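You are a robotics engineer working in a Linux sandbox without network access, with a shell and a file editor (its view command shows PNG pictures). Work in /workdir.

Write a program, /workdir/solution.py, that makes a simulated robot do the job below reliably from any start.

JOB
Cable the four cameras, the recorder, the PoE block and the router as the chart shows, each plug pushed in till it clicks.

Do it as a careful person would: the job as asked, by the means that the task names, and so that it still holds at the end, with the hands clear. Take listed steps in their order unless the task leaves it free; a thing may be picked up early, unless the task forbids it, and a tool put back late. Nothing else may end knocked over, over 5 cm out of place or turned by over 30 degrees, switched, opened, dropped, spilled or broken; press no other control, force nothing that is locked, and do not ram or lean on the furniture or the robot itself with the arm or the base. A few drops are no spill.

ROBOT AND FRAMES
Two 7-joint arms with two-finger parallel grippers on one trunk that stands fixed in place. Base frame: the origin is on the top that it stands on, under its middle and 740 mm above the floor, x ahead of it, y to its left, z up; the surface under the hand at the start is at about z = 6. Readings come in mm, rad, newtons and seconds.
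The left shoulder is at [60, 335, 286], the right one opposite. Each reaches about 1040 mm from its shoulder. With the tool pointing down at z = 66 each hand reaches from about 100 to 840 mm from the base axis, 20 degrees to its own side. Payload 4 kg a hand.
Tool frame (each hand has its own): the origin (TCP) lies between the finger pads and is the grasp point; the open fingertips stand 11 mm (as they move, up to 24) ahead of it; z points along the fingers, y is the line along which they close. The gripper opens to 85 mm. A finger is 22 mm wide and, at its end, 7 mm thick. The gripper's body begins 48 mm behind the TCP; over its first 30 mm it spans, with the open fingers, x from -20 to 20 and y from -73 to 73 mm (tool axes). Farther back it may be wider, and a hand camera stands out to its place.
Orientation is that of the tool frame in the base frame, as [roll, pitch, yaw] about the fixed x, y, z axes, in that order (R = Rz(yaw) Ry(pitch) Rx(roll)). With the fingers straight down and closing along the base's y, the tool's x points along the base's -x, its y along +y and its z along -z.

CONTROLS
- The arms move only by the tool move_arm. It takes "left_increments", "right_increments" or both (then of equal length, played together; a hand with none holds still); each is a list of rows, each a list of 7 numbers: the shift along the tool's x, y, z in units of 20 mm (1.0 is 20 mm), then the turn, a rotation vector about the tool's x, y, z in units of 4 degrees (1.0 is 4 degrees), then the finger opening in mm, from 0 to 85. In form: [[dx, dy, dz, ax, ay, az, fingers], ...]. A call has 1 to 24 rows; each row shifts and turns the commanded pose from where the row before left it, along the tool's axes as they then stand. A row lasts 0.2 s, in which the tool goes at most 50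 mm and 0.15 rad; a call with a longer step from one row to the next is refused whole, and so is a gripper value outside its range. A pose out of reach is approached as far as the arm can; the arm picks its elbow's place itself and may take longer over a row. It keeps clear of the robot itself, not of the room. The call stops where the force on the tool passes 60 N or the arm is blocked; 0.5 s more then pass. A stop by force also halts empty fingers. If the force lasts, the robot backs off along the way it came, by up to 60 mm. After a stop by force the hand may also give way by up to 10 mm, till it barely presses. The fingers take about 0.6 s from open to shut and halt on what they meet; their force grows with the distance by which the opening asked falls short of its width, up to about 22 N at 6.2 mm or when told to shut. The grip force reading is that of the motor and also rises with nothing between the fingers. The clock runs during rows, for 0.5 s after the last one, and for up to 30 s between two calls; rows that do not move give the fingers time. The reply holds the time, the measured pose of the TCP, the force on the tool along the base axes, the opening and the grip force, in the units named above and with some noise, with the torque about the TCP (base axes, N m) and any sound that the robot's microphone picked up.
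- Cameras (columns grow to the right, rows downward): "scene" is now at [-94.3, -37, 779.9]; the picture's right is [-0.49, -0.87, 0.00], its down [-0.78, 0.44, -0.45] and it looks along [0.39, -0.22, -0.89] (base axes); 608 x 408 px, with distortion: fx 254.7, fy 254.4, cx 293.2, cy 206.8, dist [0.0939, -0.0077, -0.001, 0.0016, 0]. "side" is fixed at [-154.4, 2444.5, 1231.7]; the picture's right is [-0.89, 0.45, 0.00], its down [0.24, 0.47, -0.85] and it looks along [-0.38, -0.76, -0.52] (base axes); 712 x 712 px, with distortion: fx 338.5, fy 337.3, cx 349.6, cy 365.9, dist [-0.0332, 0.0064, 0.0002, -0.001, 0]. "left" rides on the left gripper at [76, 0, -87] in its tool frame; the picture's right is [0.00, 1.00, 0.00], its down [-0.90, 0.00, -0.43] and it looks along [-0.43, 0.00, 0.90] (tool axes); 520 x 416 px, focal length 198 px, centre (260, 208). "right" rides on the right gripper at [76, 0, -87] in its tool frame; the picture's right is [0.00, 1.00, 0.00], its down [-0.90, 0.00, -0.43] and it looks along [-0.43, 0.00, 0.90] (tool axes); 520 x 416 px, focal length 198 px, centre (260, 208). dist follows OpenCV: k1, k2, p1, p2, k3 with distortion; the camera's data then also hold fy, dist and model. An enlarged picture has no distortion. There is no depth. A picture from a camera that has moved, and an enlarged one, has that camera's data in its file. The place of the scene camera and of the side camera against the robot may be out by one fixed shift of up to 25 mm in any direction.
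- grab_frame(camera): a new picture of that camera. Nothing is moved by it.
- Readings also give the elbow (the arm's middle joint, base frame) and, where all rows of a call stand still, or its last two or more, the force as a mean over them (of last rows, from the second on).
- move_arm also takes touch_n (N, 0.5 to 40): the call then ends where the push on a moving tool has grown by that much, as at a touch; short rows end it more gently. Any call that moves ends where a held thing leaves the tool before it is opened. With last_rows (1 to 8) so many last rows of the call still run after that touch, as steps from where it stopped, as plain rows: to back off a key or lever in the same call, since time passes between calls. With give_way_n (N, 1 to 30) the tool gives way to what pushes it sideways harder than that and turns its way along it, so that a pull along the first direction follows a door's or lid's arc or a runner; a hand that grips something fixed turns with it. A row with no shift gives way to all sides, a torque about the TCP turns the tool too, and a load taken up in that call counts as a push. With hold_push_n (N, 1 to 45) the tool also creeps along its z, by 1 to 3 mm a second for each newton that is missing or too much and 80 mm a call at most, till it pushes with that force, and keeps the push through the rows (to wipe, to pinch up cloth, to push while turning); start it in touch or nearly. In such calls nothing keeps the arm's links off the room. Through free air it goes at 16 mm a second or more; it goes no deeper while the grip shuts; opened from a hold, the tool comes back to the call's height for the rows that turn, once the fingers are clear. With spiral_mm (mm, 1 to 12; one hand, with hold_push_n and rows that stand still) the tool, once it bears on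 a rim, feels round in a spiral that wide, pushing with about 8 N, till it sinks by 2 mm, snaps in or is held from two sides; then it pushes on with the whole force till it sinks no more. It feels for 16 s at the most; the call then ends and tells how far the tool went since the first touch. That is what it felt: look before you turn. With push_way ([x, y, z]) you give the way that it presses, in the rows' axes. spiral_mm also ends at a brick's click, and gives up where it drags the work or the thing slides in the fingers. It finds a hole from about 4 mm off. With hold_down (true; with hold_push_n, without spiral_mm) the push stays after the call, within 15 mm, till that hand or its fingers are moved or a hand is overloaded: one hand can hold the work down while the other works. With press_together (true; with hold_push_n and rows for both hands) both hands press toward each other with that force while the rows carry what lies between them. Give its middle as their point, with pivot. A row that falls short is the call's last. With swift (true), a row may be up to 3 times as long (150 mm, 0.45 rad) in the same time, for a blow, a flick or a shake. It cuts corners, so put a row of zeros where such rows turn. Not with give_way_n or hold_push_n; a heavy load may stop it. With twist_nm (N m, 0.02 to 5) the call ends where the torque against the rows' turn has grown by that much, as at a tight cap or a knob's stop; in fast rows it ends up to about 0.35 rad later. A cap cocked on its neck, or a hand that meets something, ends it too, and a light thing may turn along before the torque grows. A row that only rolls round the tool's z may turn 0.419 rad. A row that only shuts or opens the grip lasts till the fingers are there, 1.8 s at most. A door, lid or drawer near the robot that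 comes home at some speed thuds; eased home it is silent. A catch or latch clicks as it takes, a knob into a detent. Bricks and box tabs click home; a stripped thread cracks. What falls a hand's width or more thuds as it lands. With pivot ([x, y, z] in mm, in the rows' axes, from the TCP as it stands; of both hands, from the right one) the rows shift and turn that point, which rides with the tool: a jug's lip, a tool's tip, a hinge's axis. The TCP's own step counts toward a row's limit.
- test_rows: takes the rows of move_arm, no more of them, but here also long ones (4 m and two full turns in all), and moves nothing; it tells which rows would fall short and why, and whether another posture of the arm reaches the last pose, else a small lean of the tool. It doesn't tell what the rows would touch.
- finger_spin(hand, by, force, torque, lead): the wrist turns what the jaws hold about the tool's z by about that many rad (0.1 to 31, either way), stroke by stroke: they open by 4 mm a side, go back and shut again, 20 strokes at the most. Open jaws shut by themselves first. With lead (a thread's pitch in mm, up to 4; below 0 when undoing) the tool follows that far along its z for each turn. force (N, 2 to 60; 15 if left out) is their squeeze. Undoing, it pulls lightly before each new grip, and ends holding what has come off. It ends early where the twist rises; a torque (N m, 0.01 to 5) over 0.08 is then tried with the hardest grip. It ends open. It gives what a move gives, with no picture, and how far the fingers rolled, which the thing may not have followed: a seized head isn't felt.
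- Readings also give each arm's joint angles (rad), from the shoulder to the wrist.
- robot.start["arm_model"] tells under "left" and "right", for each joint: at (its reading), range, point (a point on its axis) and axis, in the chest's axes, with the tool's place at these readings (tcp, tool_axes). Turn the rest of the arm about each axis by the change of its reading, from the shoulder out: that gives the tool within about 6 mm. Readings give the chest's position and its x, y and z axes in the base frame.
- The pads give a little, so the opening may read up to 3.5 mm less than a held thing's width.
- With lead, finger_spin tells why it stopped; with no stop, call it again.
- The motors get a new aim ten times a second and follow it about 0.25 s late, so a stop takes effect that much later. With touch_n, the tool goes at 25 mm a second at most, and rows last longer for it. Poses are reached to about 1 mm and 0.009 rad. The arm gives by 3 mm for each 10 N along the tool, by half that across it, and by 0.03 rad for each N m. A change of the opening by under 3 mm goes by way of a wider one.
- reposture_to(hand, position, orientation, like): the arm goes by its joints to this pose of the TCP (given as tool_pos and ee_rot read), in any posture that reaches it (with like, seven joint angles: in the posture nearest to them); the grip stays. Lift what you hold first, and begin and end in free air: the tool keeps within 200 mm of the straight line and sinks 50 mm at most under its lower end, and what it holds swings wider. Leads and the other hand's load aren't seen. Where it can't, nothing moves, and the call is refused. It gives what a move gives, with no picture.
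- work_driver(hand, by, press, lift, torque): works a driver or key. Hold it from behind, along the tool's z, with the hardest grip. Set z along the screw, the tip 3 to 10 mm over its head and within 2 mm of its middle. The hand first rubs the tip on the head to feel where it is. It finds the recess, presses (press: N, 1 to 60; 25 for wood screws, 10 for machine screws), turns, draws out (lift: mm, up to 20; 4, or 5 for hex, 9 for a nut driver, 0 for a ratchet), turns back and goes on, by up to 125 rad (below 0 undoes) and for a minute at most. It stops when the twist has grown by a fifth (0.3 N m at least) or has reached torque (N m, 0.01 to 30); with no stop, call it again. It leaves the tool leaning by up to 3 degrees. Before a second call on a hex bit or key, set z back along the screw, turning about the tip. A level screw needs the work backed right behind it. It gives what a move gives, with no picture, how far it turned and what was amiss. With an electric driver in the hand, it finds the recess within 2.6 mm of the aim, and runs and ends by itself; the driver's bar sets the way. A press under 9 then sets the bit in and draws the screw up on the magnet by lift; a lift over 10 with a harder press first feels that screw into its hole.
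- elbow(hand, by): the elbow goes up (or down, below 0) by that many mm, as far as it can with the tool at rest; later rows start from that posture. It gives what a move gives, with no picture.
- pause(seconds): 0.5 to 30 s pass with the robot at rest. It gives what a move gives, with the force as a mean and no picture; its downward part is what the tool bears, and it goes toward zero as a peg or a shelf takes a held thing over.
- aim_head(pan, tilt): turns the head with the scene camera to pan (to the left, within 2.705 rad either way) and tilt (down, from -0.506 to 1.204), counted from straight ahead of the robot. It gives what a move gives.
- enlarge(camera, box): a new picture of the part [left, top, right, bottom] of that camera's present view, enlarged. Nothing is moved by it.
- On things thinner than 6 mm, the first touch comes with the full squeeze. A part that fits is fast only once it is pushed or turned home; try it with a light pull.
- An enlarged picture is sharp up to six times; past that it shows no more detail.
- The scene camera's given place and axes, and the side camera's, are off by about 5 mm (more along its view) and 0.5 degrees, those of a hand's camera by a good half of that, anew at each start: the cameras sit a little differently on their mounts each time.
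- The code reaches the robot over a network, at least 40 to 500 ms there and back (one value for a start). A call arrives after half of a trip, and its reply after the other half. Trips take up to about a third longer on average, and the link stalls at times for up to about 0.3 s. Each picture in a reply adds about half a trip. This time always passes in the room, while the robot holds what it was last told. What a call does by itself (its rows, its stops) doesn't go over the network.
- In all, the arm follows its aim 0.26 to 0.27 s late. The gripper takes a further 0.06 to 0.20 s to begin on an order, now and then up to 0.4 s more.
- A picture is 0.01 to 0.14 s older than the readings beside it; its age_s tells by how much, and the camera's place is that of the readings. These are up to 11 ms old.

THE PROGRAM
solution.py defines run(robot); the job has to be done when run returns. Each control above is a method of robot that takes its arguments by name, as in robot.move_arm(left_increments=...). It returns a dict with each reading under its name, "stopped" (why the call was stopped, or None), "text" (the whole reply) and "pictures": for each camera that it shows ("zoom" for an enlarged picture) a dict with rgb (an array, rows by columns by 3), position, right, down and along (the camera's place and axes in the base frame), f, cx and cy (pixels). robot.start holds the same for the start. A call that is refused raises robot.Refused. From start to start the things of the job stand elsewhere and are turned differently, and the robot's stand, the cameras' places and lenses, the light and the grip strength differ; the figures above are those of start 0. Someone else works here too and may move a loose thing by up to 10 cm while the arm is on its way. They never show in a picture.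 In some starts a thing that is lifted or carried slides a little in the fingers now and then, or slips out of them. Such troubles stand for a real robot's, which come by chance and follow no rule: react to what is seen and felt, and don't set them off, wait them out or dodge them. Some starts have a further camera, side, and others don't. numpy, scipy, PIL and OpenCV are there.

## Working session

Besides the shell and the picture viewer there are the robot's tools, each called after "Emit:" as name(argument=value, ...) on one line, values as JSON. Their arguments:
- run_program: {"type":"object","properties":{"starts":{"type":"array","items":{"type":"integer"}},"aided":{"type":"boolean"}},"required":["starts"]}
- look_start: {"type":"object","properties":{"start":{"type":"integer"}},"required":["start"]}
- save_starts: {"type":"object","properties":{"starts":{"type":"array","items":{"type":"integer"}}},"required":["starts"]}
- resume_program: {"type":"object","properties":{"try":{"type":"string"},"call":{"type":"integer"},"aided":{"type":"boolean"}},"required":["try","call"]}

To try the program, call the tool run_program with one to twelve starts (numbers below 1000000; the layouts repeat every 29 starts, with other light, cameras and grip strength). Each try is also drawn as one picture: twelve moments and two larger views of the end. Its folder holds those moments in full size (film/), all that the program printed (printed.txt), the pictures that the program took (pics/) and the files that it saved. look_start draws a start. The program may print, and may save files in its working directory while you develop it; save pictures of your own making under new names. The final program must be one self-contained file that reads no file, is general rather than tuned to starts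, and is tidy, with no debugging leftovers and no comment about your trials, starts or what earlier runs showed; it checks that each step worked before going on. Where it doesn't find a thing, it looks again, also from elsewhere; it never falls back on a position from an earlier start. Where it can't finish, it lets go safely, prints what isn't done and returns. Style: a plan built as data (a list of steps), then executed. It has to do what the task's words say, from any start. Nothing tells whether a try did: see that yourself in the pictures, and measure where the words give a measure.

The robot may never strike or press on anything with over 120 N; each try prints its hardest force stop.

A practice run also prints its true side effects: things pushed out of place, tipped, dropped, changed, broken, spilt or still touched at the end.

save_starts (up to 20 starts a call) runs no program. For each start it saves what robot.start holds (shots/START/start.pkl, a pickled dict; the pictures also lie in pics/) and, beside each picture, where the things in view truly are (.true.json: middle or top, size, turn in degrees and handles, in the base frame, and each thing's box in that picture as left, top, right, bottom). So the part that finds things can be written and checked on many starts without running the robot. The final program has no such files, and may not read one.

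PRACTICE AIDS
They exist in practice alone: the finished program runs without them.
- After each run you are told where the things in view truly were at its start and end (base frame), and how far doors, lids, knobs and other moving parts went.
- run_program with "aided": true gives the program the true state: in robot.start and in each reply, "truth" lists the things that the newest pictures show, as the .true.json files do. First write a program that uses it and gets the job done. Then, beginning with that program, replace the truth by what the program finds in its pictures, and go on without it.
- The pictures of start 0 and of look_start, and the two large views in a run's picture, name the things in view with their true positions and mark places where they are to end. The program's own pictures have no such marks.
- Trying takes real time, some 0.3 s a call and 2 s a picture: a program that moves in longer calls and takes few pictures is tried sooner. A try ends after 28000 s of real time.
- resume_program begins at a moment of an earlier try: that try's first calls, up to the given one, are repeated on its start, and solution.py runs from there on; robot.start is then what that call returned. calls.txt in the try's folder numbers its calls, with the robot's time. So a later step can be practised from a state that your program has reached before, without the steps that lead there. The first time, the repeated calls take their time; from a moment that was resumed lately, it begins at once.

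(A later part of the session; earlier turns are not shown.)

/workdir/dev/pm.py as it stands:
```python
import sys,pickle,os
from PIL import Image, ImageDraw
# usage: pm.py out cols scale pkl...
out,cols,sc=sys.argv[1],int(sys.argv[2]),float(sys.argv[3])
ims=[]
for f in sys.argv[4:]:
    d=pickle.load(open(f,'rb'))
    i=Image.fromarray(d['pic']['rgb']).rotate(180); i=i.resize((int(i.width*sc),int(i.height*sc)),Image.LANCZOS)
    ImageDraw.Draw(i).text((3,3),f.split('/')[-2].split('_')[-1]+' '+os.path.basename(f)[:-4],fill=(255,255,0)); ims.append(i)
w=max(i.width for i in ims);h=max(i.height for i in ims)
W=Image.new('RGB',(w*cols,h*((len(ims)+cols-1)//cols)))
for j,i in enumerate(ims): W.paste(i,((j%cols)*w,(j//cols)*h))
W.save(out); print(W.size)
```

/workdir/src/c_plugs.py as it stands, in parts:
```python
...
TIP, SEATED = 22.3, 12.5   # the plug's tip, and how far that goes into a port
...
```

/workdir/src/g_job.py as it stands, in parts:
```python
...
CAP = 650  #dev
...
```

Emit:
run_program(starts=[0,2,7,9,13,21,14,27], aided=true)

```text
start 0: the program ran to its end; ended at 654 s after 240 calls; force stops 0; side effects: none; picture: runs/024_start0/film.png
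truly, at the start (base frame, mm): white patch lead middle [246.0, 79.0, 3.0]; first white patch plug middle [341.0, 128.0, 5.0], turned -88.0 degrees; second white patch plug middle [344.0, 36.0, 5.0], turned -88.0 degrees; red patch lead middle [193.0, -157.0, 4.0]; first red patch plug middle [294.0, -128.0, 5.0], turned -100.0 degrees; second red patch plug middle [281.0, -215.0, 12.0], turned -98.0 degrees; orange patch lead middle [152.0, 144.0, 5.0]; first orange patch plug middle [245.0, 199.0, 5.0], turned -84.0 degrees; second orange patch plug middle [252.0, 105.0, 5.0], turned -85.0 degrees; black patch lead middle [238.0, -410.0, 3.0]; first black patch plug middle [343.0, -423.0, 5.0], turned -123.0 degrees; second black patch plug middle [294.0, -501.0, 5.0], turned -123.0 degrees; purple patch lead middle [226.0, -43.0, 3.0]; first purple patch plug middle [327.0, -11.0, 5.0], turned -98.0 degrees; second purple patch plug middle [314.0, -102.0, 5.0], turned -98.0 degrees; pink patch lead middle [221.0, -271.0, 3.0]
truly, at the end (base frame, mm): white patch lead middle [321.0, 155.0, 8.0]; first white patch plug middle [405.0, 257.0, 14.0], turned -90.0 degrees; second white patch plug middle [405.0, 53.0, 16.0], turned -90.0 degrees; red patch lead middle [222.0, -359.0, 5.0]; first red patch plug middle [286.0, -260.0, 5.0], turned -59.0 degrees; second red patch plug middle [336.0, -402.0, 5.0], turned -88.0 degrees; orange patch lead middle [321.0, 49.0, 11.0]; first orange patch plug middle [427.0, 110.0, 10.0], turned -82.0 degrees; second orange patch plug middle [405.0, -11.0, 16.0], turned -90.0 degrees; black patch lead middle [243.0, -417.0, 3.0]; first black patch plug middle [361.0, -362.0, 5.0], turned -87.0 degrees; second black patch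 plug middle [293.0, -532.0, 5.0], turned -130.0 degrees; purple patch lead middle [226.0, -42.0, 3.0]; first purple patch plug middle [327.0, -5.0, 5.0], turned -95.0 degrees; second purple patch plug middle [314.0, -102.0, 5.0], turned -98.0 degrees; pink patch lead middle [280.0, -460.0, 9.0]

start 2: the program ran to its end; ended at 652 s after 248 calls; force stops 0; side effects: rig cam b socket is still touched; rig red plug a is still touched; picture: runs/024_start2/film.png
truly, at the start (base frame, mm): white patch lead middle [255.0, 98.0, 5.0]; first white patch plug middle [356.0, 143.0, 5.0], turned -91.0 degrees; second white patch plug middle [345.0, 38.0, 5.0], turned -97.0 degrees; red patch lead middle [202.0, -191.0, 3.0]; first red patch plug middle [297.0, -143.0, 5.0], turned -89.0 degrees; second red patch plug middle [299.0, -235.0, 5.0], turned -89.0 degrees; orange patch lead middle [220.0, 286.0, 3.0]; first orange patch plug middle [325.0, 268.0, 5.0], turned -125.0 degrees; second orange patch plug middle [272.0, 192.0, 5.0], turned -125.0 degrees; black patch lead middle [181.0, -443.0, 3.0]; first black patch plug middle [284.0, -415.0, 5.0], turned -101.0 degrees; second black patch plug middle [267.0, -506.0, 5.0], turned -100.0 degrees; purple patch lead middle [225.0, 9.0, 5.0]; first purple patch plug middle [326.0, -3.0, 5.0], turned -125.0 degrees; second purple patch plug middle [286.0, -81.0, 5.0], turned -122.0 degrees; pink patch lead middle [242.0, -324.0, 3.0]
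truly, at the end (base frame, mm): white patch lead middle [321.0, 155.0, 8.0]; first white patch plug middle [405.0, 257.0, 14.0], turned -90.0 degrees; second white patch plug middle [405.0, 53.0, 16.0], turned -90.0 degrees; red patch lead middle [310.0, 77.0, 14.0]; first red patch plug middle [404.0, 141.0, 15.0], turned -88.0 degrees; second red patch plug middle [405.0, 21.0, 16.0], turned -90.0 degrees; orange patch lead middle [320.0, 50.0, 12.0]; first orange patch plug middle [425.0, 105.0, 10.0], turned -89.0 degrees; second orange patch plug middle [405.0, -11.0, 16.0], turned -90.0 degrees; purple patch lead middle [356.0, 149.0, 4.0]; first purple patch plug middle [381.0, 40.0, 5.0], turned 167.0 degrees; second purple patch plug middle [276.0, 76.0, 5.0], turned 161.0 degrees; pink patch lead middle [242.0, -324.0, 3.0]; first pink patch plug middle [333.0, -268.0, 5.0], turned -84.0 degrees; second pink patch plug middle [343.0, -360.0, 5.0], turned -84.0 degrees; first bench bullet lead socket middle [448.0, 141.0, 10.0], turned -88.0 degrees

start 7: the program ran to its end; ended at 655 s after 252 calls; force stops 0; side effects: rig black plug b is still touched; picture: runs/024_start7/film.png
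truly, at the start (base frame, mm): white patch lead middle [248.0, 20.0, 3.0]; first white patch plug middle [351.0, 55.0, 5.0], turned -95.0 degrees; second white patch plug middle [336.0, -33.0, 5.0], turned -94.0 degrees; red patch lead middle [275.0, -160.0, 5.0]; first red patch plug middle [378.0, -132.0, 5.0], turned -101.0 degrees; second red patch plug middle [360.0, -228.0, 5.0], turned -103.0 degrees; orange patch lead middle [202.0, 232.0, 3.0]; first orange patch plug middle [285.0, 299.0, 5.0], turned -77.0 degrees; second orange patch plug middle [307.0, 210.0, 5.0], turned -76.0 degrees; black patch lead middle [299.0, -465.0, 3.0]; first black patch plug middle [404.0, -445.0, 5.0], turned -105.0 degrees; second black patch plug middle [380.0, -534.0, 5.0], turned -105.0 degrees; purple patch lead middle [247.0, 66.0, 5.0]; first purple patch plug middle [350.0, 93.0, 5.0], turned -101.0 degrees; second purple patch plug middle [333.0, 3.0, 5.0], turned -101.0 degrees; pink patch lead middle [192.0, -192.0, 3.0]
truly, at the end (base frame, mm): white patch lead middle [248.0, 20.0, 3.0]; first white patch plug middle [351.0, 55.0, 5.0], turned -95.0 degrees; second white patch plug middle [337.0, -34.0, 5.0], turned -94.0 degrees; red patch lead middle [319.0, 82.0, 12.0]; first red patch plug middle [422.0, 141.0, 10.0], turned -89.0 degrees; second red patch plug middle [405.0, 21.0, 16.0], turned -90.0 degrees; orange patch lead middle [319.0, 46.0, 11.0]; first orange patch plug middle [423.0, 102.0, 10.0], turned -86.0 degrees; second orange patch plug middle [405.0, -11.0, 16.0], turned -90.0 degrees; black patch lead middle [298.0, -137.0, 11.0]; first black patch plug middle [405.0, -107.0, 16.0], turned -90.0 degrees; second black patch plug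 middle [382.0, -181.0, 15.0], turned -90.0 degrees; purple patch lead middle [249.0, 68.0, 5.0]; first purple patch plug middle [354.0, 92.0, 5.0], turned -103.0 degrees; second purple patch plug middle [331.0, 2.0, 5.0], turned -102.0 degrees; pink patch lead middle [192.0, -192.0, 3.0]

start 9: the program ran to its end; ended at 653 s after 243 calls; force stops 0; side effects: none; picture: runs/024_start9/film.png
truly, at the start (base frame, mm): white patch lead middle [273.0, 188.0, 3.0]; first white patch plug middle [365.0, 242.0, 5.0], turned -85.0 degrees; second white patch plug middle [373.0, 150.0, 5.0], turned -85.0 degrees; red patch lead middle [202.0, -42.0, 3.0]; first red patch plug middle [308.0, -32.0, 5.0], turned -110.0 degrees; second red patch plug middle [276.0, -118.0, 5.0], turned -110.0 degrees; orange patch lead middle [142.0, 206.0, 4.0]; first orange patch plug middle [204.0, 294.0, 5.0], turned -61.0 degrees; second orange patch plug middle [248.0, 212.0, 5.0], turned -61.0 degrees; black patch lead middle [186.0, -328.0, 3.0]; first black patch plug middle [291.0, -306.0, 5.0], turned -104.0 degrees; second black patch plug middle [269.0, -395.0, 5.0], turned -104.0 degrees; purple patch lead middle [238.0, 89.0, 3.0]; first purple patch plug middle [343.0, 105.0, 5.0], turned -107.0 degrees; second purple patch plug middle [316.0, 17.0, 5.0], turned -107.0 degrees; pink patch lead middle [277.0, -214.0, 3.0]
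truly, at the end (base frame, mm): white patch lead middle [321.0, 255.0, 8.0]; first white patch plug middle [405.0, 357.0, 14.0], turned -90.0 degrees; second white patch plug middle [405.0, 153.0, 16.0], turned -90.0 degrees; red patch lead middle [289.0, 157.0, 11.0]; first red patch plug middle [354.0, 243.0, 5.0], turned -67.0 degrees; second red patch plug middle [405.0, 121.0, 16.0], turned -90.0 degrees; orange patch lead middle [320.0, 147.0, 10.0]; first orange patch plug middle [425.0, 212.0, 10.0], turned -80.0 degrees; second orange patch plug middle [405.0, 89.0, 16.0], turned -90.0 degrees; purple patch lead middle [237.0, 90.0, 3.0]; first purple patch plug middle [343.0, 111.0, 5.0], turned -105.0 degrees; second purple patch plug middle [316.0, 17.0, 5.0], turned -107.0 degrees; first red patch plug latch middle [367.0, 248.0, 9.0], turned to -0.0 degrees (shut 0.0, open 8.0); second white patch plug latch middle [418.0, 153.0, 21.0], turned to -0.0 degrees (shut 0.0, open 8.0); second bench bullet lead socket middle [456.0, 218.0, 11.0], turned -80.0 degrees; first purple patch plug latch middle [356.0, 108.0, 10.0], turned to -0.0 degrees (shut 0.0, open 8.0)
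truly, parts that move: first red patch plug latch turns from 0 (shut) to 8 (open) degrees: -0 at the start, -0 to -0 on the way, -0 at the end; second white patch plug latch turns from 0 (shut) to 8 (open) degrees: -0 at the start, -0 to -0 on the way, -0 at the end; first purple patch plug latch turns from 0 (shut) to 8 (open) degrees: -0 at the start, -0 to -0 on the way, -0 at the end

start 13: the program ran to its end; ended at 652 s after 228 calls; force stops 0; side effects: rig red plug a is still touched; picture: runs/024_start13/film.png
truly, at the start (base frame, mm): white patch lead middle [121.0, 55.0, 3.0]; first white patch plug middle [210.0, 114.0, 5.0], turned -82.0 degrees; second white patch plug middle [223.0, 23.0, 5.0], turned -82.0 degrees; red patch lead middle [208.0, -147.0, 3.0]; first red patch plug middle [304.0, -100.0, 5.0], turned -90.0 degrees; second red patch plug middle [304.0, -192.0, 5.0], turned -90.0 degrees; orange patch lead middle [146.0, 220.0, 3.0]; first orange patch plug middle [250.0, 242.0, 5.0], turned -104.0 degrees; second orange patch plug middle [228.0, 152.0, 5.0], turned -104.0 degrees; black patch lead middle [213.0, -331.0, 3.0]; first black patch plug middle [319.0, -343.0, 5.0], turned -123.0 degrees; second black patch plug middle [270.0, -421.0, 5.0], turned -122.0 degrees; purple patch lead middle [209.0, -99.0, 6.0]; first purple patch plug middle [303.0, -51.0, 5.0], turned -89.0 degrees; second purple patch plug middle [305.0, -143.0, 5.0], turned -88.0 degrees; pink patch lead middle [140.0, -200.0, 5.0]
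truly, at the end (base frame, mm): white patch lead middle [271.0, 205.0, 9.0]; first white patch plug middle [355.0, 307.0, 14.0], turned -90.0 degrees; second white patch plug middle [355.0, 103.0, 16.0], turned -90.0 degrees; red patch lead middle [210.0, 46.0, 41.0]; first red patch plug middle [217.0, 73.0, 75.0], turned -90.0 degrees; second red patch plug middle [355.0, 71.0, 16.0], turned -90.0 degrees; orange patch lead middle [278.0, 115.0, 7.0]; first orange patch plug middle [383.0, 202.0, 10.0], turned -73.0 degrees; purple patch lead middle [206.0, -100.0, 5.0]; first purple patch plug middle [302.0, -50.0, 5.0], turned -88.0 degrees; second purple patch plug middle [300.0, -146.0, 5.0], turned -89.0 degrees; pink patch lead middle [139.0, -196.0, 3.0]; first pink patch plug middle [222.0, -124.0, 5.0], turned -75.0 degrees; first red patch plug latch middle [231.0, 73.0, 75.0], turned to -0.0 degrees (shut 0.0, open 8.0); first bench bullet lead socket middle [445.0, 157.0, 10.0], turned -63.0 degrees; first orange patch plug latch middle [395.0, 206.0, 15.0], turned to -0.0 degrees (shut 0.0, open 8.0)
truly, parts that move: first red patch plug latch turns from 0 (shut) to 8 (open) degrees: -0 at the start, -0 to -0 on the way, -0 at the end; first orange patch plug latch turns from 0 (shut) to 8 (open) degrees: -0 at the start, -0 to -0 on the way, -0 at the end

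start 21: the program ran to its end; ended at 651 s after 223 calls; force stops 0; side effects: none; picture: runs/024_start21/film.png
truly, at the start (base frame, mm): white patch lead middle [130.0, 106.0, 3.0]; first white patch plug middle [236.0, 118.0, 5.0], turned -109.0 degrees; second white patch plug middle [206.0, 31.0, 5.0], turned -109.0 degrees; red patch lead middle [223.0, -116.0, 3.0]; first red patch plug middle [324.0, -83.0, 5.0], turned -98.0 degrees; second red patch plug middle [312.0, -174.0, 5.0], turned -97.0 degrees; orange patch lead middle [239.0, 347.0, 3.0]; first orange patch plug middle [342.0, 374.0, 5.0], turned -101.0 degrees; second orange patch plug middle [325.0, 283.0, 5.0], turned -101.0 degrees; black patch lead middle [205.0, -317.0, 3.0]; first black patch plug middle [308.0, -292.0, 5.0], turned -102.0 degrees; second black patch plug middle [289.0, -382.0, 5.0], turned -102.0 degrees; purple patch lead middle [171.0, 69.0, 5.0]; first purple patch plug middle [277.0, 61.0, 5.0], turned -120.0 degrees; second purple patch plug middle [232.0, -20.0, 5.0], turned -120.0 degrees; pink patch lead middle [99.0, -144.0, 4.0]
truly, at the end (base frame, mm): white patch lead middle [271.0, 205.0, 8.0]; first white patch plug middle [355.0, 307.0, 14.0], turned -90.0 degrees; second white patch plug middle [355.0, 103.0, 16.0], turned -90.0 degrees; red patch lead middle [223.0, -116.0, 3.0]; first red patch plug middle [324.0, -83.0, 5.0], turned -98.0 degrees; second red patch plug middle [312.0, -174.0, 5.0], turned -97.0 degrees; orange patch lead middle [267.0, 101.0, 10.0]; first orange patch plug middle [367.0, 155.0, 10.0], turned -91.0 degrees; second orange patch plug middle [355.0, 39.0, 16.0], turned -90.0 degrees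; black patch lead middle [238.0, -78.0, 9.0]; first black patch plug middle [355.0, -57.0, 16.0], turned -90.0 degrees; second black patch plug middle [306.0, -148.0, 5.0], turned -108.0 degrees; purple patch lead middle [178.0, 84.0, 3.0]; first purple patch plug middle [283.0, 68.0, 5.0], turned -126.0 degrees; second purple patch plug middle [225.0, -16.0, 5.0], turned -129.0 degrees; pink patch lead middle [99.0, -144.0, 4.0]

start 14: the program ran to its end; ended at 652 s after 238 calls; force stops 1, the hardest at 65 N; side effects: rig red plug b is still touched; picture: runs/024_start14/film.png
truly, at the start (base frame, mm): white patch lead middle [201.0, 116.0, 3.0]; first white patch plug middle [307.0, 128.0, 5.0], turned -109.0 degrees; second white patch plug middle [277.0, 41.0, 5.0], turned -109.0 degrees; red patch lead middle [222.0, -237.0, 4.0]; first red patch plug middle [287.0, -150.0, 5.0], turned -61.0 degrees; second red patch plug middle [326.0, -231.0, 5.0], turned -61.0 degrees; orange patch lead middle [263.0, 286.0, 3.0]; first orange patch plug middle [358.0, 335.0, 5.0], turned -88.0 degrees; second orange patch plug middle [361.0, 243.0, 5.0], turned -88.0 degrees; black patch lead middle [180.0, -392.0, 3.0]; first black patch plug middle [285.0, -408.0, 5.0], turned -124.0 degrees; second black patch plug middle [234.0, -484.0, 5.0], turned -124.0 degrees; purple patch lead middle [245.0, -14.0, 3.0]; first purple patch plug middle [349.0, 24.0, 5.0], turned -99.0 degrees; second purple patch plug middle [334.0, -67.0, 5.0], turned -99.0 degrees; pink patch lead middle [244.0, -315.0, 6.0]
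truly, at the end (base frame, mm): white patch lead middle [321.0, 150.0, 16.0]; first white patch plug middle [405.0, 257.0, 14.0], turned -90.0 degrees; second white patch plug middle [405.0, 53.0, 16.0], turned -90.0 degrees; red patch lead middle [222.0, -237.0, 4.0]; first red patch plug middle [287.0, -150.0, 5.0], turned -61.0 degrees; second red patch plug middle [326.0, -231.0, 5.0], turned -61.0 degrees; orange patch lead middle [297.0, 44.0, 13.0]; first orange patch plug middle [369.0, 134.0, 13.0], turned -71.0 degrees; second orange patch plug middle [405.0, -11.0, 16.0], turned -90.0 degrees; black patch lead middle [180.0, -392.0, 3.0]; first black patch plug middle [285.0, -408.0, 5.0], turned -124.0 degrees; second black patch plug middle [234.0, -484.0, 5.0], turned -124.0 degrees; purple patch lead middle [245.0, -14.0, 3.0]; first purple patch plug middle [349.0, 23.0, 5.0], turned -100.0 degrees; second purple patch plug middle [334.0, -67.0, 5.0], turned -99.0 degrees; pink patch lead middle [244.0, -315.0, 6.0]

start 27: the program ran to its end; ended at 652 s after 245 calls; force stops 0; side effects: rig red plug a is still touched; picture: runs/024_start27/film.png
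truly, at the start (base frame, mm): white patch lead middle [222.0, 103.0, 3.0]; first white patch plug middle [318.0, 150.0, 5.0], turned -90.0 degrees; second white patch plug middle [318.0, 58.0, 5.0], turned -90.0 degrees; red patch lead middle [199.0, -72.0, 5.0]; first red patch plug middle [297.0, -31.0, 5.0], turned -93.0 degrees; second red patch plug middle [293.0, -127.0, 5.0], turned -95.0 degrees; orange patch lead middle [335.0, 356.0, 3.0]; first orange patch plug middle [440.0, 335.0, 5.0], turned -127.0 degrees; second orange patch plug middle [384.0, 261.0, 5.0], turned -127.0 degrees; black patch lead middle [288.0, -488.0, 3.0]; first black patch plug middle [364.0, -414.0, 5.0], turned -71.0 degrees; second black patch plug middle [394.0, -501.0, 5.0], turned -71.0 degrees; purple patch lead middle [244.0, -117.0, 3.0]; first purple patch plug middle [344.0, -80.0, 5.0], turned -95.0 degrees; second purple patch plug middle [335.0, -171.0, 5.0], turned -95.0 degrees; pink patch lead middle [189.0, -280.0, 3.0]
truly, at the end (base frame, mm): white patch lead middle [322.0, 154.0, 9.0]; first white patch plug middle [405.0, 257.0, 14.0], turned -90.0 degrees; second white patch plug middle [405.0, 53.0, 16.0], turned -90.0 degrees; red patch lead middle [321.0, 88.0, 11.0]; first red patch plug middle [424.0, 147.0, 10.0], turned -91.0 degrees; second red patch plug middle [405.0, 21.0, 16.0], turned -90.0 degrees; orange patch lead middle [307.0, 44.0, 8.0]; first orange patch plug middle [400.0, 105.0, 9.0], turned -85.0 degrees; second orange patch plug middle [405.0, -11.0, 16.0], turned -90.0 degrees; black patch lead middle [288.0, -488.0, 3.0]; purple patch lead middle [244.0, -117.0, 3.0]; first purple patch plug middle [344.0, -80.0, 5.0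], turned -95.0 degrees; second purple patch plug middle [335.0, -171.0, 5.0], turned -95.0 degrees; pink patch lead middle [189.0, -280.0, 3.0]; first pink patch plug middle [296.0, -285.0, 5.0], turned -118.0 degrees; second pink patch plug middle [252.0, -366.0, 5.0], turned -118.0 degrees
```

```bash
cd /workdir; cat > dev/sm.sh <<'E'
#!/bin/bash
# summary of a run: sm.sh 024 [starts]
r=$1; shift; ss="$@"; [ -z "$ss" ] && ss=$(ls -d runs/${r}_start* | sed 's/.*start//' | sort -n)
for s in $ss; do echo "== $s"; grep -E 'PLAN|SEATED|TROUBLE|RELAY|UNTANGLE|HEARD|EMPTY|END|refused|its limit|holds|CAP' runs/${r}_start$s/log.txt | sed -E "s/^ *([0-9]+)\.[0-9] +/\1 /; s/SEATED ([a-z]+) .*/+\1/; s/TROUBLE/!/; s/the //g; s/[\(\)',]//g" | cut -c1-110 | tr '\n' ';'; echo; done
E
chmod +x dev/sm.sh; dev/sm.sh 024
```

```text
== 0
86 PLAN [white 2.0 orange 0.0 pink 0.0 red 0.0 purple 0.0 black 0.0];156 +white;203 +white;203 UNTANGLE;284 +orange;403 +orange;494 +pink;501 RELAY 16 5 to <-79.9 -369.1 5.8 | 0.0 -0.0 0.0>;548 ! something lay in fingers way;570 ! something lay in fingers way;582 RELAY 16 5 to <-92.0 -453.1 5.8 | -0.0 -0.0 0.0>;625 ! something lay in fingers way;640 ! there is no clear place for pink plug;649 ! there is no clear place for pink plug;653 CAP;
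== 2
98 PLAN [white 2.0 orange 2.4 red 0.0 black 0.0 pink 0.0 purple 0.0];176 +white;197 ! something lay in fingers way;248 +white;248 UNTANGLE;331 +orange;442 +orange;521 +red;532 RELAY 19 13 to <-56.0 89.5 5.1 | 0.0 -0.0 0.0>;651 CAP;
== 7
78 PLAN [orange 1.5 red 1.8 black 0.0 pink 0.0 purple 0.0 white 0.0];78 UNTANGLE;196 +orange;295 +orange;367 +red;378 RELAY 19 13 to <-67.9 89.4 4.4 | -0.0 -0.0 0.0>;506 +red;626 +black;655 CAP;
== 9
81 PLAN [white 2.0 orange 0.0 red 0.0 black 0.0 pink 0.0 purple 0.0];142 +white;181 +white;181 UNTANGLE;238 ! orange plug does not sit well in fingers;313 +orange;342 ! right hand lost what it held;364 RELAY 19 13 to <-67.8 121.4 4.9 | -0.0 -0.0 0.0>;405 RELAY 28 13 to <-67.8 85.4 4.9 | -0.0 -0.0 0.0>;418 ! left hand lost what it held;528 +orange;530 refused it found no way there; nothing moved;629 +red;653 CAP;
== 13
113 PLAN [orange 1.5 white 0.0 red 0.0 purple 0.8 pink 0.0 black 0.0];113 UNTANGLE;124 ! left arm has no room for its way;124 UNTANGLE;131 ! left arm has no room for its way;131 UNTANGLE;138 ! left arm has no room for its way;138 UNTANGLE;145 ! left arm has no room for its way;219 +orange;286 HEARD thud;347 +orange;426 +white;493 +white;573 +red;619 ! something lay in fingers way;638 ! something lay in fingers way;652 CAP;
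== 14
91 PLAN [white 0.0 orange 2.7 red 2.0 black 0.0 pink 0.0 purple 0.0];162 +white;220 +white;220 UNTANGLE;257 HEARD thud thud thud thud;266 UNTANGLE;298 ! something lay in fingers way;323 RELAY 28 13 to <-55.9 239.9 4.7 | -0.0 -0.0 0.0>;451 +orange;478 ! orange plug does not sit well in fingers;511 ! orange plug has turned in fingers;528 RELAY 16 5 to <-55.9 61.4 4.7 | 0.0 -0.0 0.0>;542 ! a cable was caught on its way;574 ! orange plug does not sit well in fingers;592 RELAY 16 5 to <-67.9 61.4 4.7 | -0.0 -0.0 0.0>;607 ! a cable was caught on its way;618 stopped right force on tool passed its limit at 65 N readings <314.9 107.8 116.4 | -153.3 2.1 -179.0> [0.6;618 ! right hand did not get where it was sent;652 CAP;
== 21
126 PLAN [white 0.0 orange 0.6 black 0.0 pink 0.2 red 0.0 purple 0.0];196 +white;234 +white;234 UNTANGLE;258 ! something lay in fingers way;278 RELAY 28 13 to <-56.0 97.7 4.4 | -0.0 -0.0 0.0>;390 +orange;398 RELAY 16 5 to <-140.0 -46.5 4.4 | -0.0 -0.0 0.0>;545 +orange;648 +black;650 CAP;
== 27
84 PLAN [orange 1.5 white 0.0 red 0.2 black 0.0 pink 0.0 purple 0.0];84 UNTANGLE;191 +orange;302 +orange;378 +white;443 +white;512 +red;532 ! red plug does not sit well in fingers;651 CAP;
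```

```bash
cd /workdir; cat dev/lg.sh; dev/lg.sh 024_start0 403 650 | grep -v -e poke -e opening | cut -c1-170 | head -60; python3 dev/pm.py v/a.png 4 0.75 $(ls runs/024_start0/*.pkl | tail -22 | grep -v held | head -12)
```

```text
#!/bin/bash
# usage: lg.sh run from to [extra exclude]
awk -v a=$2 -v b=$3 '$1>=a && $1<=b' runs/$1/log.txt | grep -v "travel\|marks\|calibration\|stopped\|letter\|costs\|PLAN\|harder\|opening${4:+\\|$4}" | sed 's/np.float64//g; s/ -0.0 0.0>/>/g; s/ 5.1 |/ |/g' | cut -c1-140
 403.9 SEATED orange camera C
 403.9 ADVANCE pink ['PoE block 1', 'camera D'] call 145
 407.8    reposture right [1.09, 0.52, 2.01, 1.98, -0.47, 1.42, -2.08] 2 34.94
 422.1 #39 survey
 422.1 plugs pink [(0.6, <-89.5 -348.7 5.8 | 13.8>), (0.53, <-113.4 -251.3 5.8 | 17.3>)]
 426.5 #40 survey
 426.5 plugs pink [(0.64, <-89.4 -347.8 5.8 | 13.9>), (0.58, <-113.3 -250.4 5.8 | 17.9>)]
 426.5 pick 0.12 camera D <-89.4 -347.8 5.8 | 13.9> True ('right', 0)
 433.8 #41 above_pink
 436.7 #42 behind_pink
 436.7 inspect pink <-89.2 -348.0 4.6 | 13.7 1.0 0.4> 0.68 0.59 0.63
 436.7 grip (28, 13, (5.499999999999999), 0.0)
 444.4 take right 13.4 [0.17, -0.0, -0.68] [-0.6, -0.5, 0.2]
 446.2 #43 held_pink
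 446.2 held pink <-1.1 -0.6 -0.8 | -0.1 1.0 -0.0> 0.61 0.92 front 3.8
 446.2 way <-42.3 -530.0 45.8 | -0.0>
 481.8 #44 held_pink
 481.8 held pink <0.3 -0.4 0.2 | -0.0> 0.7 0.94 front 3.47
 494.2 SEATED pink camera D
 494.2 ADVANCE pink ['PoE block 1'] call 170
 496.7 #45 survey
 496.7 plugs pink [(0.61, <-122.1 -421.1 5.8 | 41.8>)]
 496.7 pick 7.5 PoE block 1 <-122.1 -421.1 5.8 | 41.8> False None
 501.6 #46 above_pink
 501.6 grip False
 501.6 RELAY 16 5 to <-79.9 -369.1 5.8 | 0.0>
 511.5 take right 4.5 [0.36, 0.5, -0.41] [-1.1, 0.0, -0.3]
 530.9 ADVANCE pink ['PoE block 1'] call 183
 533.4 #47 survey
 533.4 plugs pink [(0.42, <-77.3 -358.4 5.8 | 37.7>)]
 533.4 pick 3.0 PoE block 1 <-77.3 -358.4 5.8 | 37.7> True ('right', 0)
 538.6 #48 above_pink
 541.8 #49 behind_pink
 541.8 inspect pink <-78.0 -360.5 9.7 | 39.7 4.9 -3.1> 0.6 0.52 0.63
 541.8 grip (19, 13, (4.751795475076883), 3)
 547.2 touched [0.72, -0.93, 4.12]
 548.2 TROUBLE something lay in the fingers' way
 552.7 ADVANCE pink ['PoE block 1'] call 194
 555.3 #50 survey
 555.3 plugs pink [(0.44, <-77.0 -358.1 5.8 | 38.8>)]
 555.3 pick 7.0 PoE block 1 <-77.0 -358.1 5.8 | 38.8> True ('right', 0)
 560.6 #51 above_pink
 563.6 #52 behind_pink
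 563.6 inspect pink <-78.4 -360.5 10.1 | 39.8 5.1 -1.7> 0.6 0.56 0.63
 563.6 grip (19, 13, (5.114711420087345), 3)
 568.9 touched [0.21, 0.04, 3.82]
 570.0 TROUBLE something lay in the fingers' way
 574.4 ADVANCE pink ['PoE block 1'] call 205
 577.1 #53 survey
 577.1 plugs pink [(0.44, <-77.2 -358.4 5.8 | 37.5>)]
 577.1 pick 7.5 PoE block 1 <-77.2 -358.4 5.8 | 37.5> False None
 582.4 #54 above_pink
 582.4 grip False
 582.4 RELAY 16 5 to <-92.0 -453.1 5.8 | -0.0>
 592.4 take right 4.1 [0.3, 0.07, 0.89] [0.2, 0.1, 0.0]
 608.7 ADVANCE pink ['PoE block 1'] call 218
 611.0 #55 survey
 611.0 plugs pink [(0.59, <-83.4 -433.6 5.8 | 22.1>)]
 611.0 pick 3.0 PoE block 1 <-83.4 -433.6 5.8 | 22.1> True ('right', 0)
 615.8 #56 above_pink
(1560, 936)
```

View /workdir/v/a.png

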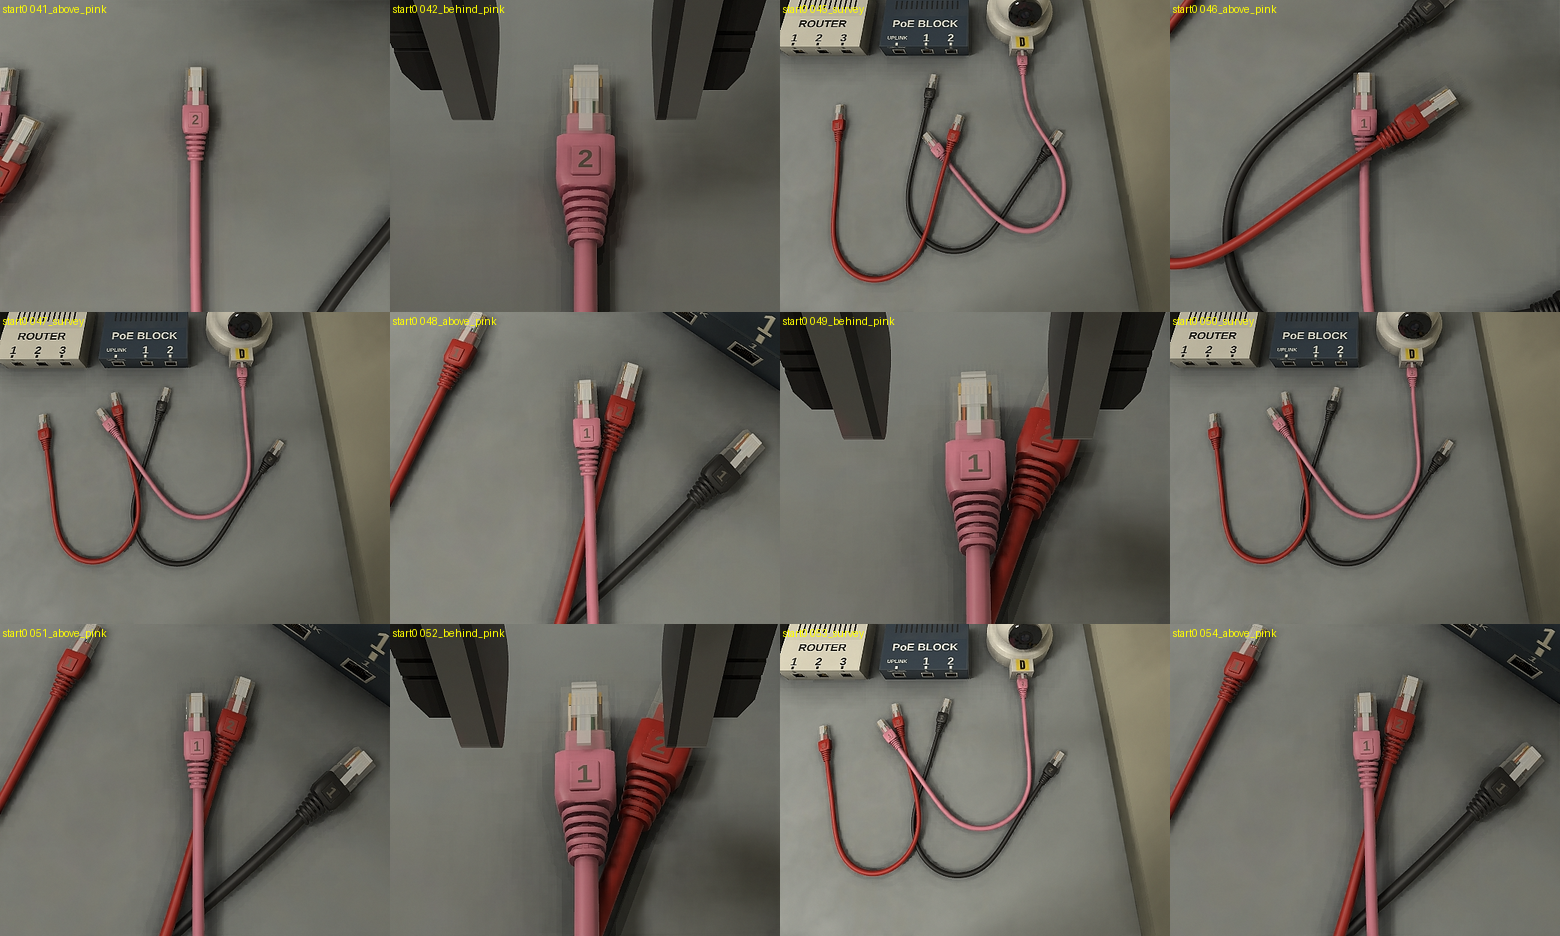

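```bash
cd /workdir; dev/lg.sh 024_start0 615 650 | grep -v '#' | cut -c1-150; echo; dev/lg.sh 024_start14 220 650 'poke\|#\|press\|letter\|ADV\|plugs' | cut -c1-130; python3 dev/pm.py v/a.png 4 0.75 $(ls runs/024_start14/*.pkl | awk -F/ '$3>="024"' | grep -v -e above -e survey | head -16)
```

```text
 619.0 inspect pink <-84.0 -434.1 4.5 | 21.6 5.2 -0.1> 0.71 0.47 0.69
 619.0 grip (19, 13, 1.5, 3)
 624.3 touched [-0.46, -0.77, 4.02]
 625.3 TROUBLE something lay in the fingers' way
 629.7 ADVANCE pink ['PoE block 1'] call 229
 632.0 plugs pink [(0.65, <-83.8 -433.7 5.8 | 22.5>)]
 632.0 pick 7.0 PoE block 1 <-83.8 -433.7 5.8 | 22.5> True ('right', 0)
 640.0 inspect pink <-83.6 -433.9 4.3 | 22.1 4.9 0.0> 0.71 0.55 0.7
 640.0 grip None
 640.0 TROUBLE there is no clear place for the pink plug
 640.0 ADVANCE pink ['PoE block 1'] call 235
 644.5 plugs pink [(0.65, <-83.4 -433.7 5.8 | 22.6>)]
 644.5 pick 7.5 PoE block 1 <-83.4 -433.7 5.8 | 22.6> False None
 649.4 grip False
 649.4 TROUBLE there is no clear place for the pink plug
 649.4 ADVANCE pink ['PoE block 1'] call 239

 220.8 SEATED white recorder PoE 1
 220.8 UNTANGLE
 223.4 socket <97.9 92.3 8.3 | -10.1> 0.76
 223.4 socket <141.2 88.8 8.3 | 11.4> 0.75
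 223.4    reposture left [1.08, 0.46, 0.58, 2.04, 0.28, 0.37, 2.1] 2 7.27
 241.9 socket near <140.0 88.3 10.5 | 12.0 2.5 -0.6> 0.78 lean 28
 241.9 along 0
 249.9 take left 21.4 [0.06, -1.02, 0.19] [-0.1, -0.4, -0.6]
 257.7    HEARD thud, thud, thud, thud
 266.7 UNTANGLE
 269.5 socket <55.6 32.5 8.3 | 12.3> 0.77
 269.5 socket <55.3 109.4 8.3 | 2.0> 0.74
 277.7 pick 3.44 recorder PoE 3 <-54.2 188.5 4.7 | 2.1> True ('left', 0)
 277.7    reposture left [0.23, 0.35, 0.0, 2.01, -0.0, 0.79, 2.87] 2 32.1
 291.5 inspect orange <-53.4 188.4 3.6 | 1.2 0.1 -0.1> 0.7 0.59 0.7
 291.5 grip (19, 13, 1.5, 3)
 297.0 touched [-0.1, -0.16, 8.72]
 298.1 TROUBLE something lay in the fingers' way
 310.1 pick 4.0 camera C <-58.3 282.0 4.7 | 1.8> True None
 310.1    reposture left [-0.52, 0.4, -0.64, 2.03, 0.33, 0.81, 2.79] 2 39.42
 323.0 inspect orange <-57.0 282.3 3.9 | 2.1 0.5 0.5> 0.75 0.58 0.68
 323.0 grip None
 323.0 RELAY 28 13 to <-55.9 239.9 4.7 | -0.0>
 323.0    reposture left [-0.91, 0.5, -1.19, 2.22, 0.64, 0.83, 2.41] 2 37.7
 338.8 take left 13.0 [0.25, 0.34, 1.22] [0.3, 0.4, 0.4]
 383.4 pick 0.44 recorder PoE 3 <-60.1 146.6 4.7 | 5.0> True ('left', 0)
 392.7 inspect orange <-58.9 146.7 3.9 | 4.7 1.7 0.3> 0.75 0.61 0.71
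 392.7 grip (28, 13, (5.499999999999999), 0.0)
 398.9 touched [-0.53, 1.58, -1.28]
 402.4 take left 13.8 [-0.73, 2.68, -0.18] [0.4, -0.7, 0.9]
 404.3 held orange <-0.1 -0.1 0.2 | 1.2 1.6 0.4> 0.68 0.95 front 2.11
 404.3 way <-42.3 -39.0 44.7 | 0.0>
 440.2 held orange <0.3 0.2 -0.3 | 0.3 -3.5 0.1> 0.76 0.95 front 2.64
 451.5 SEATED orange recorder PoE 3
 454.0 pick 0.0 camera C <-57.4 90.5 4.7 | 23.6> True ('right', 27)
 468.8 inspect orange <-56.8 90.3 6.7 | 24.2 11.9 0.0> 0.67 0.5 0.51
 468.8 grip (28, 13, 2, 0.0)
 476.9 take right 13.2 [-1.02, -0.34, -0.66] [-0.5, 0.3, 0.4]
 478.8 held orange <-0.2 -0.2 1.5 | 0.2 15.2 -0.0> 0.28 0.18 front 1.56
 478.8 TROUBLE the orange plug does not sit well in the fingers
 492.4 pick 4.0 camera C <-60.1 88.4 4.7 | 24.0> True ('right', 27)
 501.2 inspect orange <-60.4 88.5 7.6 | 24.8 14.8 -0.2> 0.67 0.46 0.47
 501.2 grip (28, 13, 2, 0.0)
 509.3 take right 13.7 [-0.14, 0.1, -0.05] [-0.4, -0.4, -0.8]
 511.2 held orange <-0.4 -0.2 -2.2 | 3.9 -10.5 -0.4> 0.22 0.25 front 5.24
 511.2 TROUBLE the orange plug has turned in the fingers
 523.5 pick 7.5 camera C <-59.9 90.1 4.7 | 25.0> False None
 528.3 grip False
 528.3 RELAY 16 5 to <-55.9 61.4 4.7 | 0.0>
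 537.8 take right 4.1 [-0.3, 0.01, 0.45] [0.1, 0.3, -0.1]
 542.0 TROUBLE a cable was caught on its way
 554.4 pick 8.0 camera C <-47.9 96.5 4.7 | 23.7> True ('right', 27)
 564.0 inspect orange <-49.5 92.8 9.4 | 24.8 17.1 4.2> 0.66 0.53 0.48
 564.0 grip (28, 13, 2, 0.0)
 572.0 take right 13.7 [0.66, 0.73, 1.48] [-0.1, 0.6, -0.4]
 574.0 held orange <-0.9 0.6 -2.6 | 1.2 -8.9 -0.1> 0.25 0.19 front 6.72
 574.0 TROUBLE the orange plug does not sit well in the fingers
 587.5 pick 11.5 camera C <-58.8 95.6 4.7 | 24.0> False None
 592.9 grip False
 592.9 RELAY 16 5 to <-67.9 61.4 4.7 | -0.0>
 603.1 take right 3.4 [0.27, -0.27, 0.65] [0.3, -0.5, -0.4]
 607.9 TROUBLE a cable was caught on its way
 618.5 TROUBLE the right hand did not get where it was sent
 625.6 pick 0.75 recorder PoE 2 <-88.9 -284.2 4.7 | 30.2> True ('right', 0)
 625.6    reposture right [-0.5, 0.72, -1.35, 2.06, 0.82, 1.07, 2.41] 2 16.87
 643.8 inspect red <-88.7 -284.1 4.2 | 29.1 4.6 -0.2> 0.71 0.62 0.65
 643.8 grip (28, 13, (5.499999999999999), 0.0)
(1560, 1248)
```

View /workdir/v/a.png

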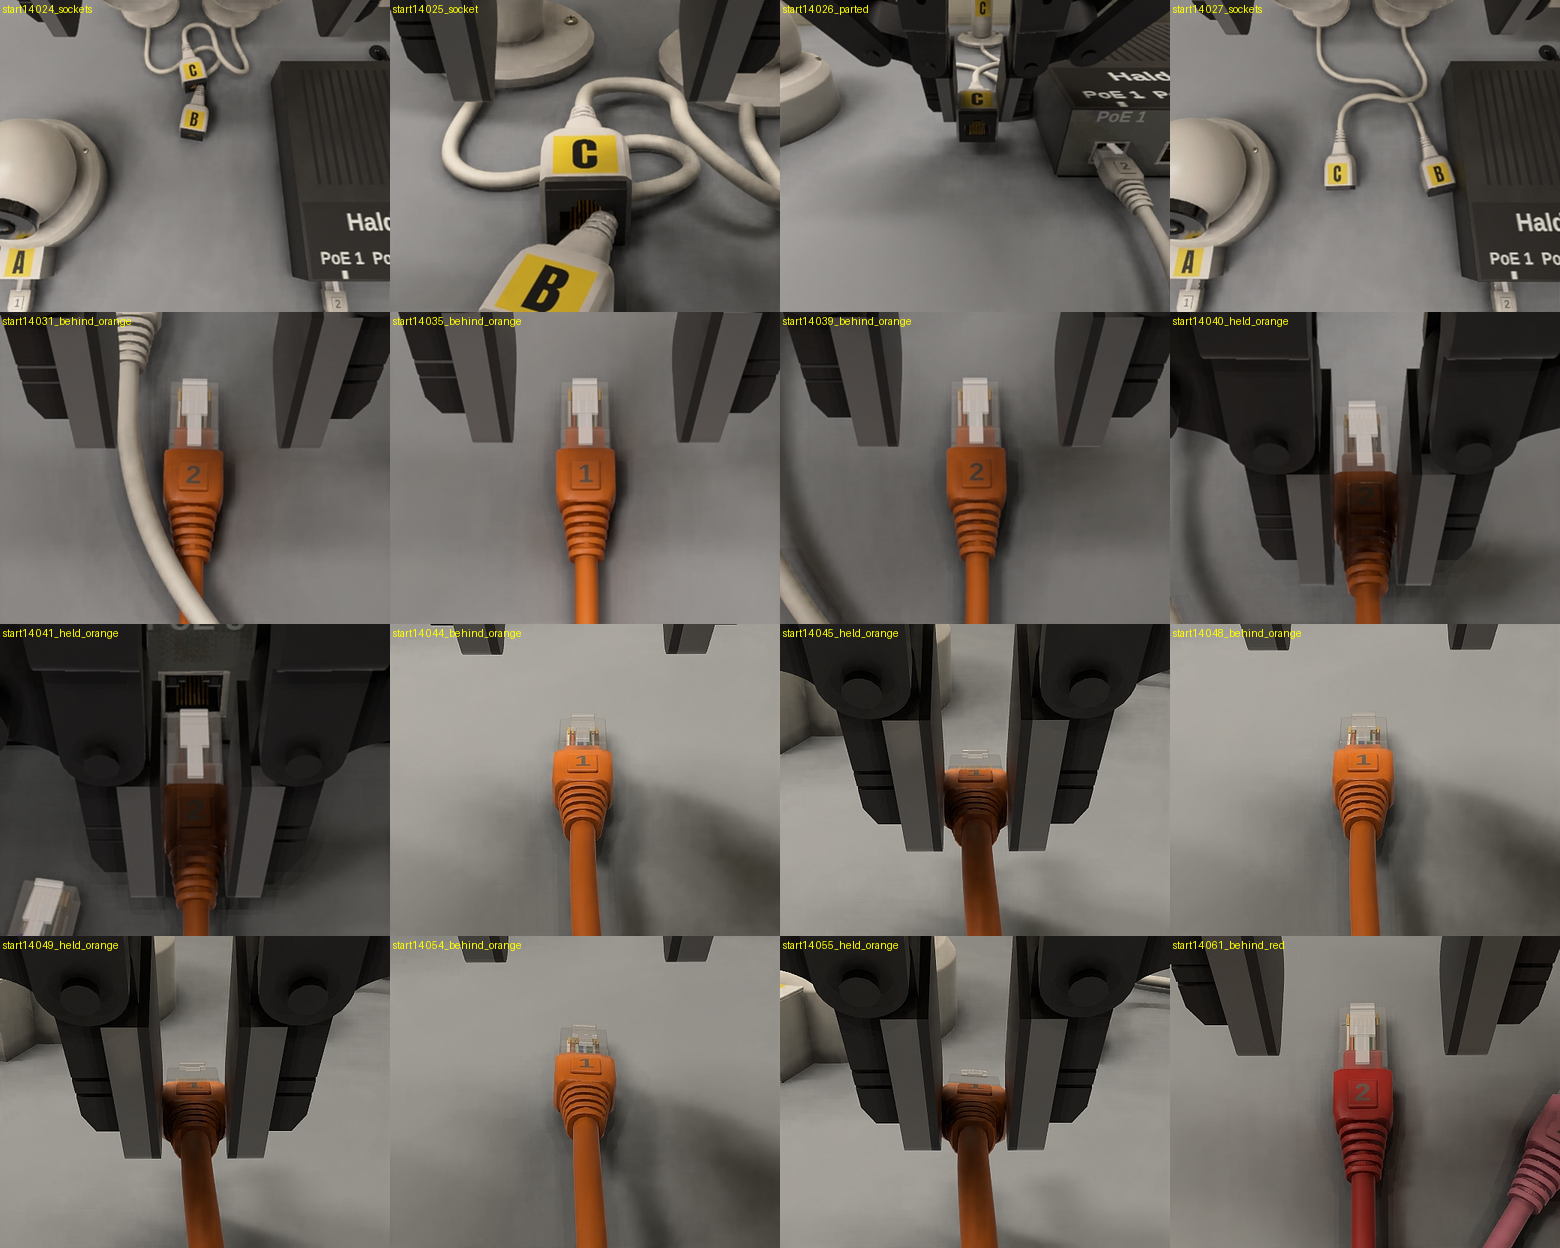

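```bash
cd /workdir; grep -A0 -E 'stopped|travel' runs/024_start14/log.txt | awk '$1>535' | cut -c1-170 | head; python3 dev/pm.py v/a.png 4 0.75 $(ls runs/024_start14/*.pkl | awk -F/ '$3>="024"' | grep -e above -e survey | sed -n '1p;2p;6p;7p;9p;10p;13p;14p;15p;17p;18p;19p')
```

```text
 542.0    stopped right the force on the tool changed by as much as was asked; the c <293.1 107.9 55.7 | -151.2 0.7 -179.4> [2.9, 0.8, -0.8]
 551.6    travel right <330.1 64.4 290.3 | 180.0 -0.0 180.0> margin 40.0
 554.4    travel right <417.4 171.6 128.0 | -156.3 -0.0 180.0> margin 36.86
 580.1    stopped right the force on the tool changed by as much as was asked; the c <340.5 141.0 33.1 | -155.0 27.0 180.0> [0.6, 0.3, -0.3]
 584.7    travel right <330.1 64.4 290.3 | 180.0 -0.0 180.0> margin 39.83
 587.5    travel right <406.5 171.1 128.0 | -155.9 -0.0 180.0> margin 39.99
 592.9    travel right <322.9 132.6 70.3 | -151.9 -0.0 180.0> margin 39.99
 607.9    stopped right the force on the tool changed by as much as was asked; the c <293.4 114.8 69.7 | -152.2 0.7 -179.7> [1.8, 0.5, -2.1]
 616.8    travel right <330.1 64.4 290.3 | 180.0 -0.0 180.0> margin 40.0
 618.5    stopped right the force on the tool passed its limit at 65 N (the readings <314.9 107.8 116.4 | -153.3 2.1 -179.0> [0.6, -1.3, 0.1]
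(1560, 936)
```

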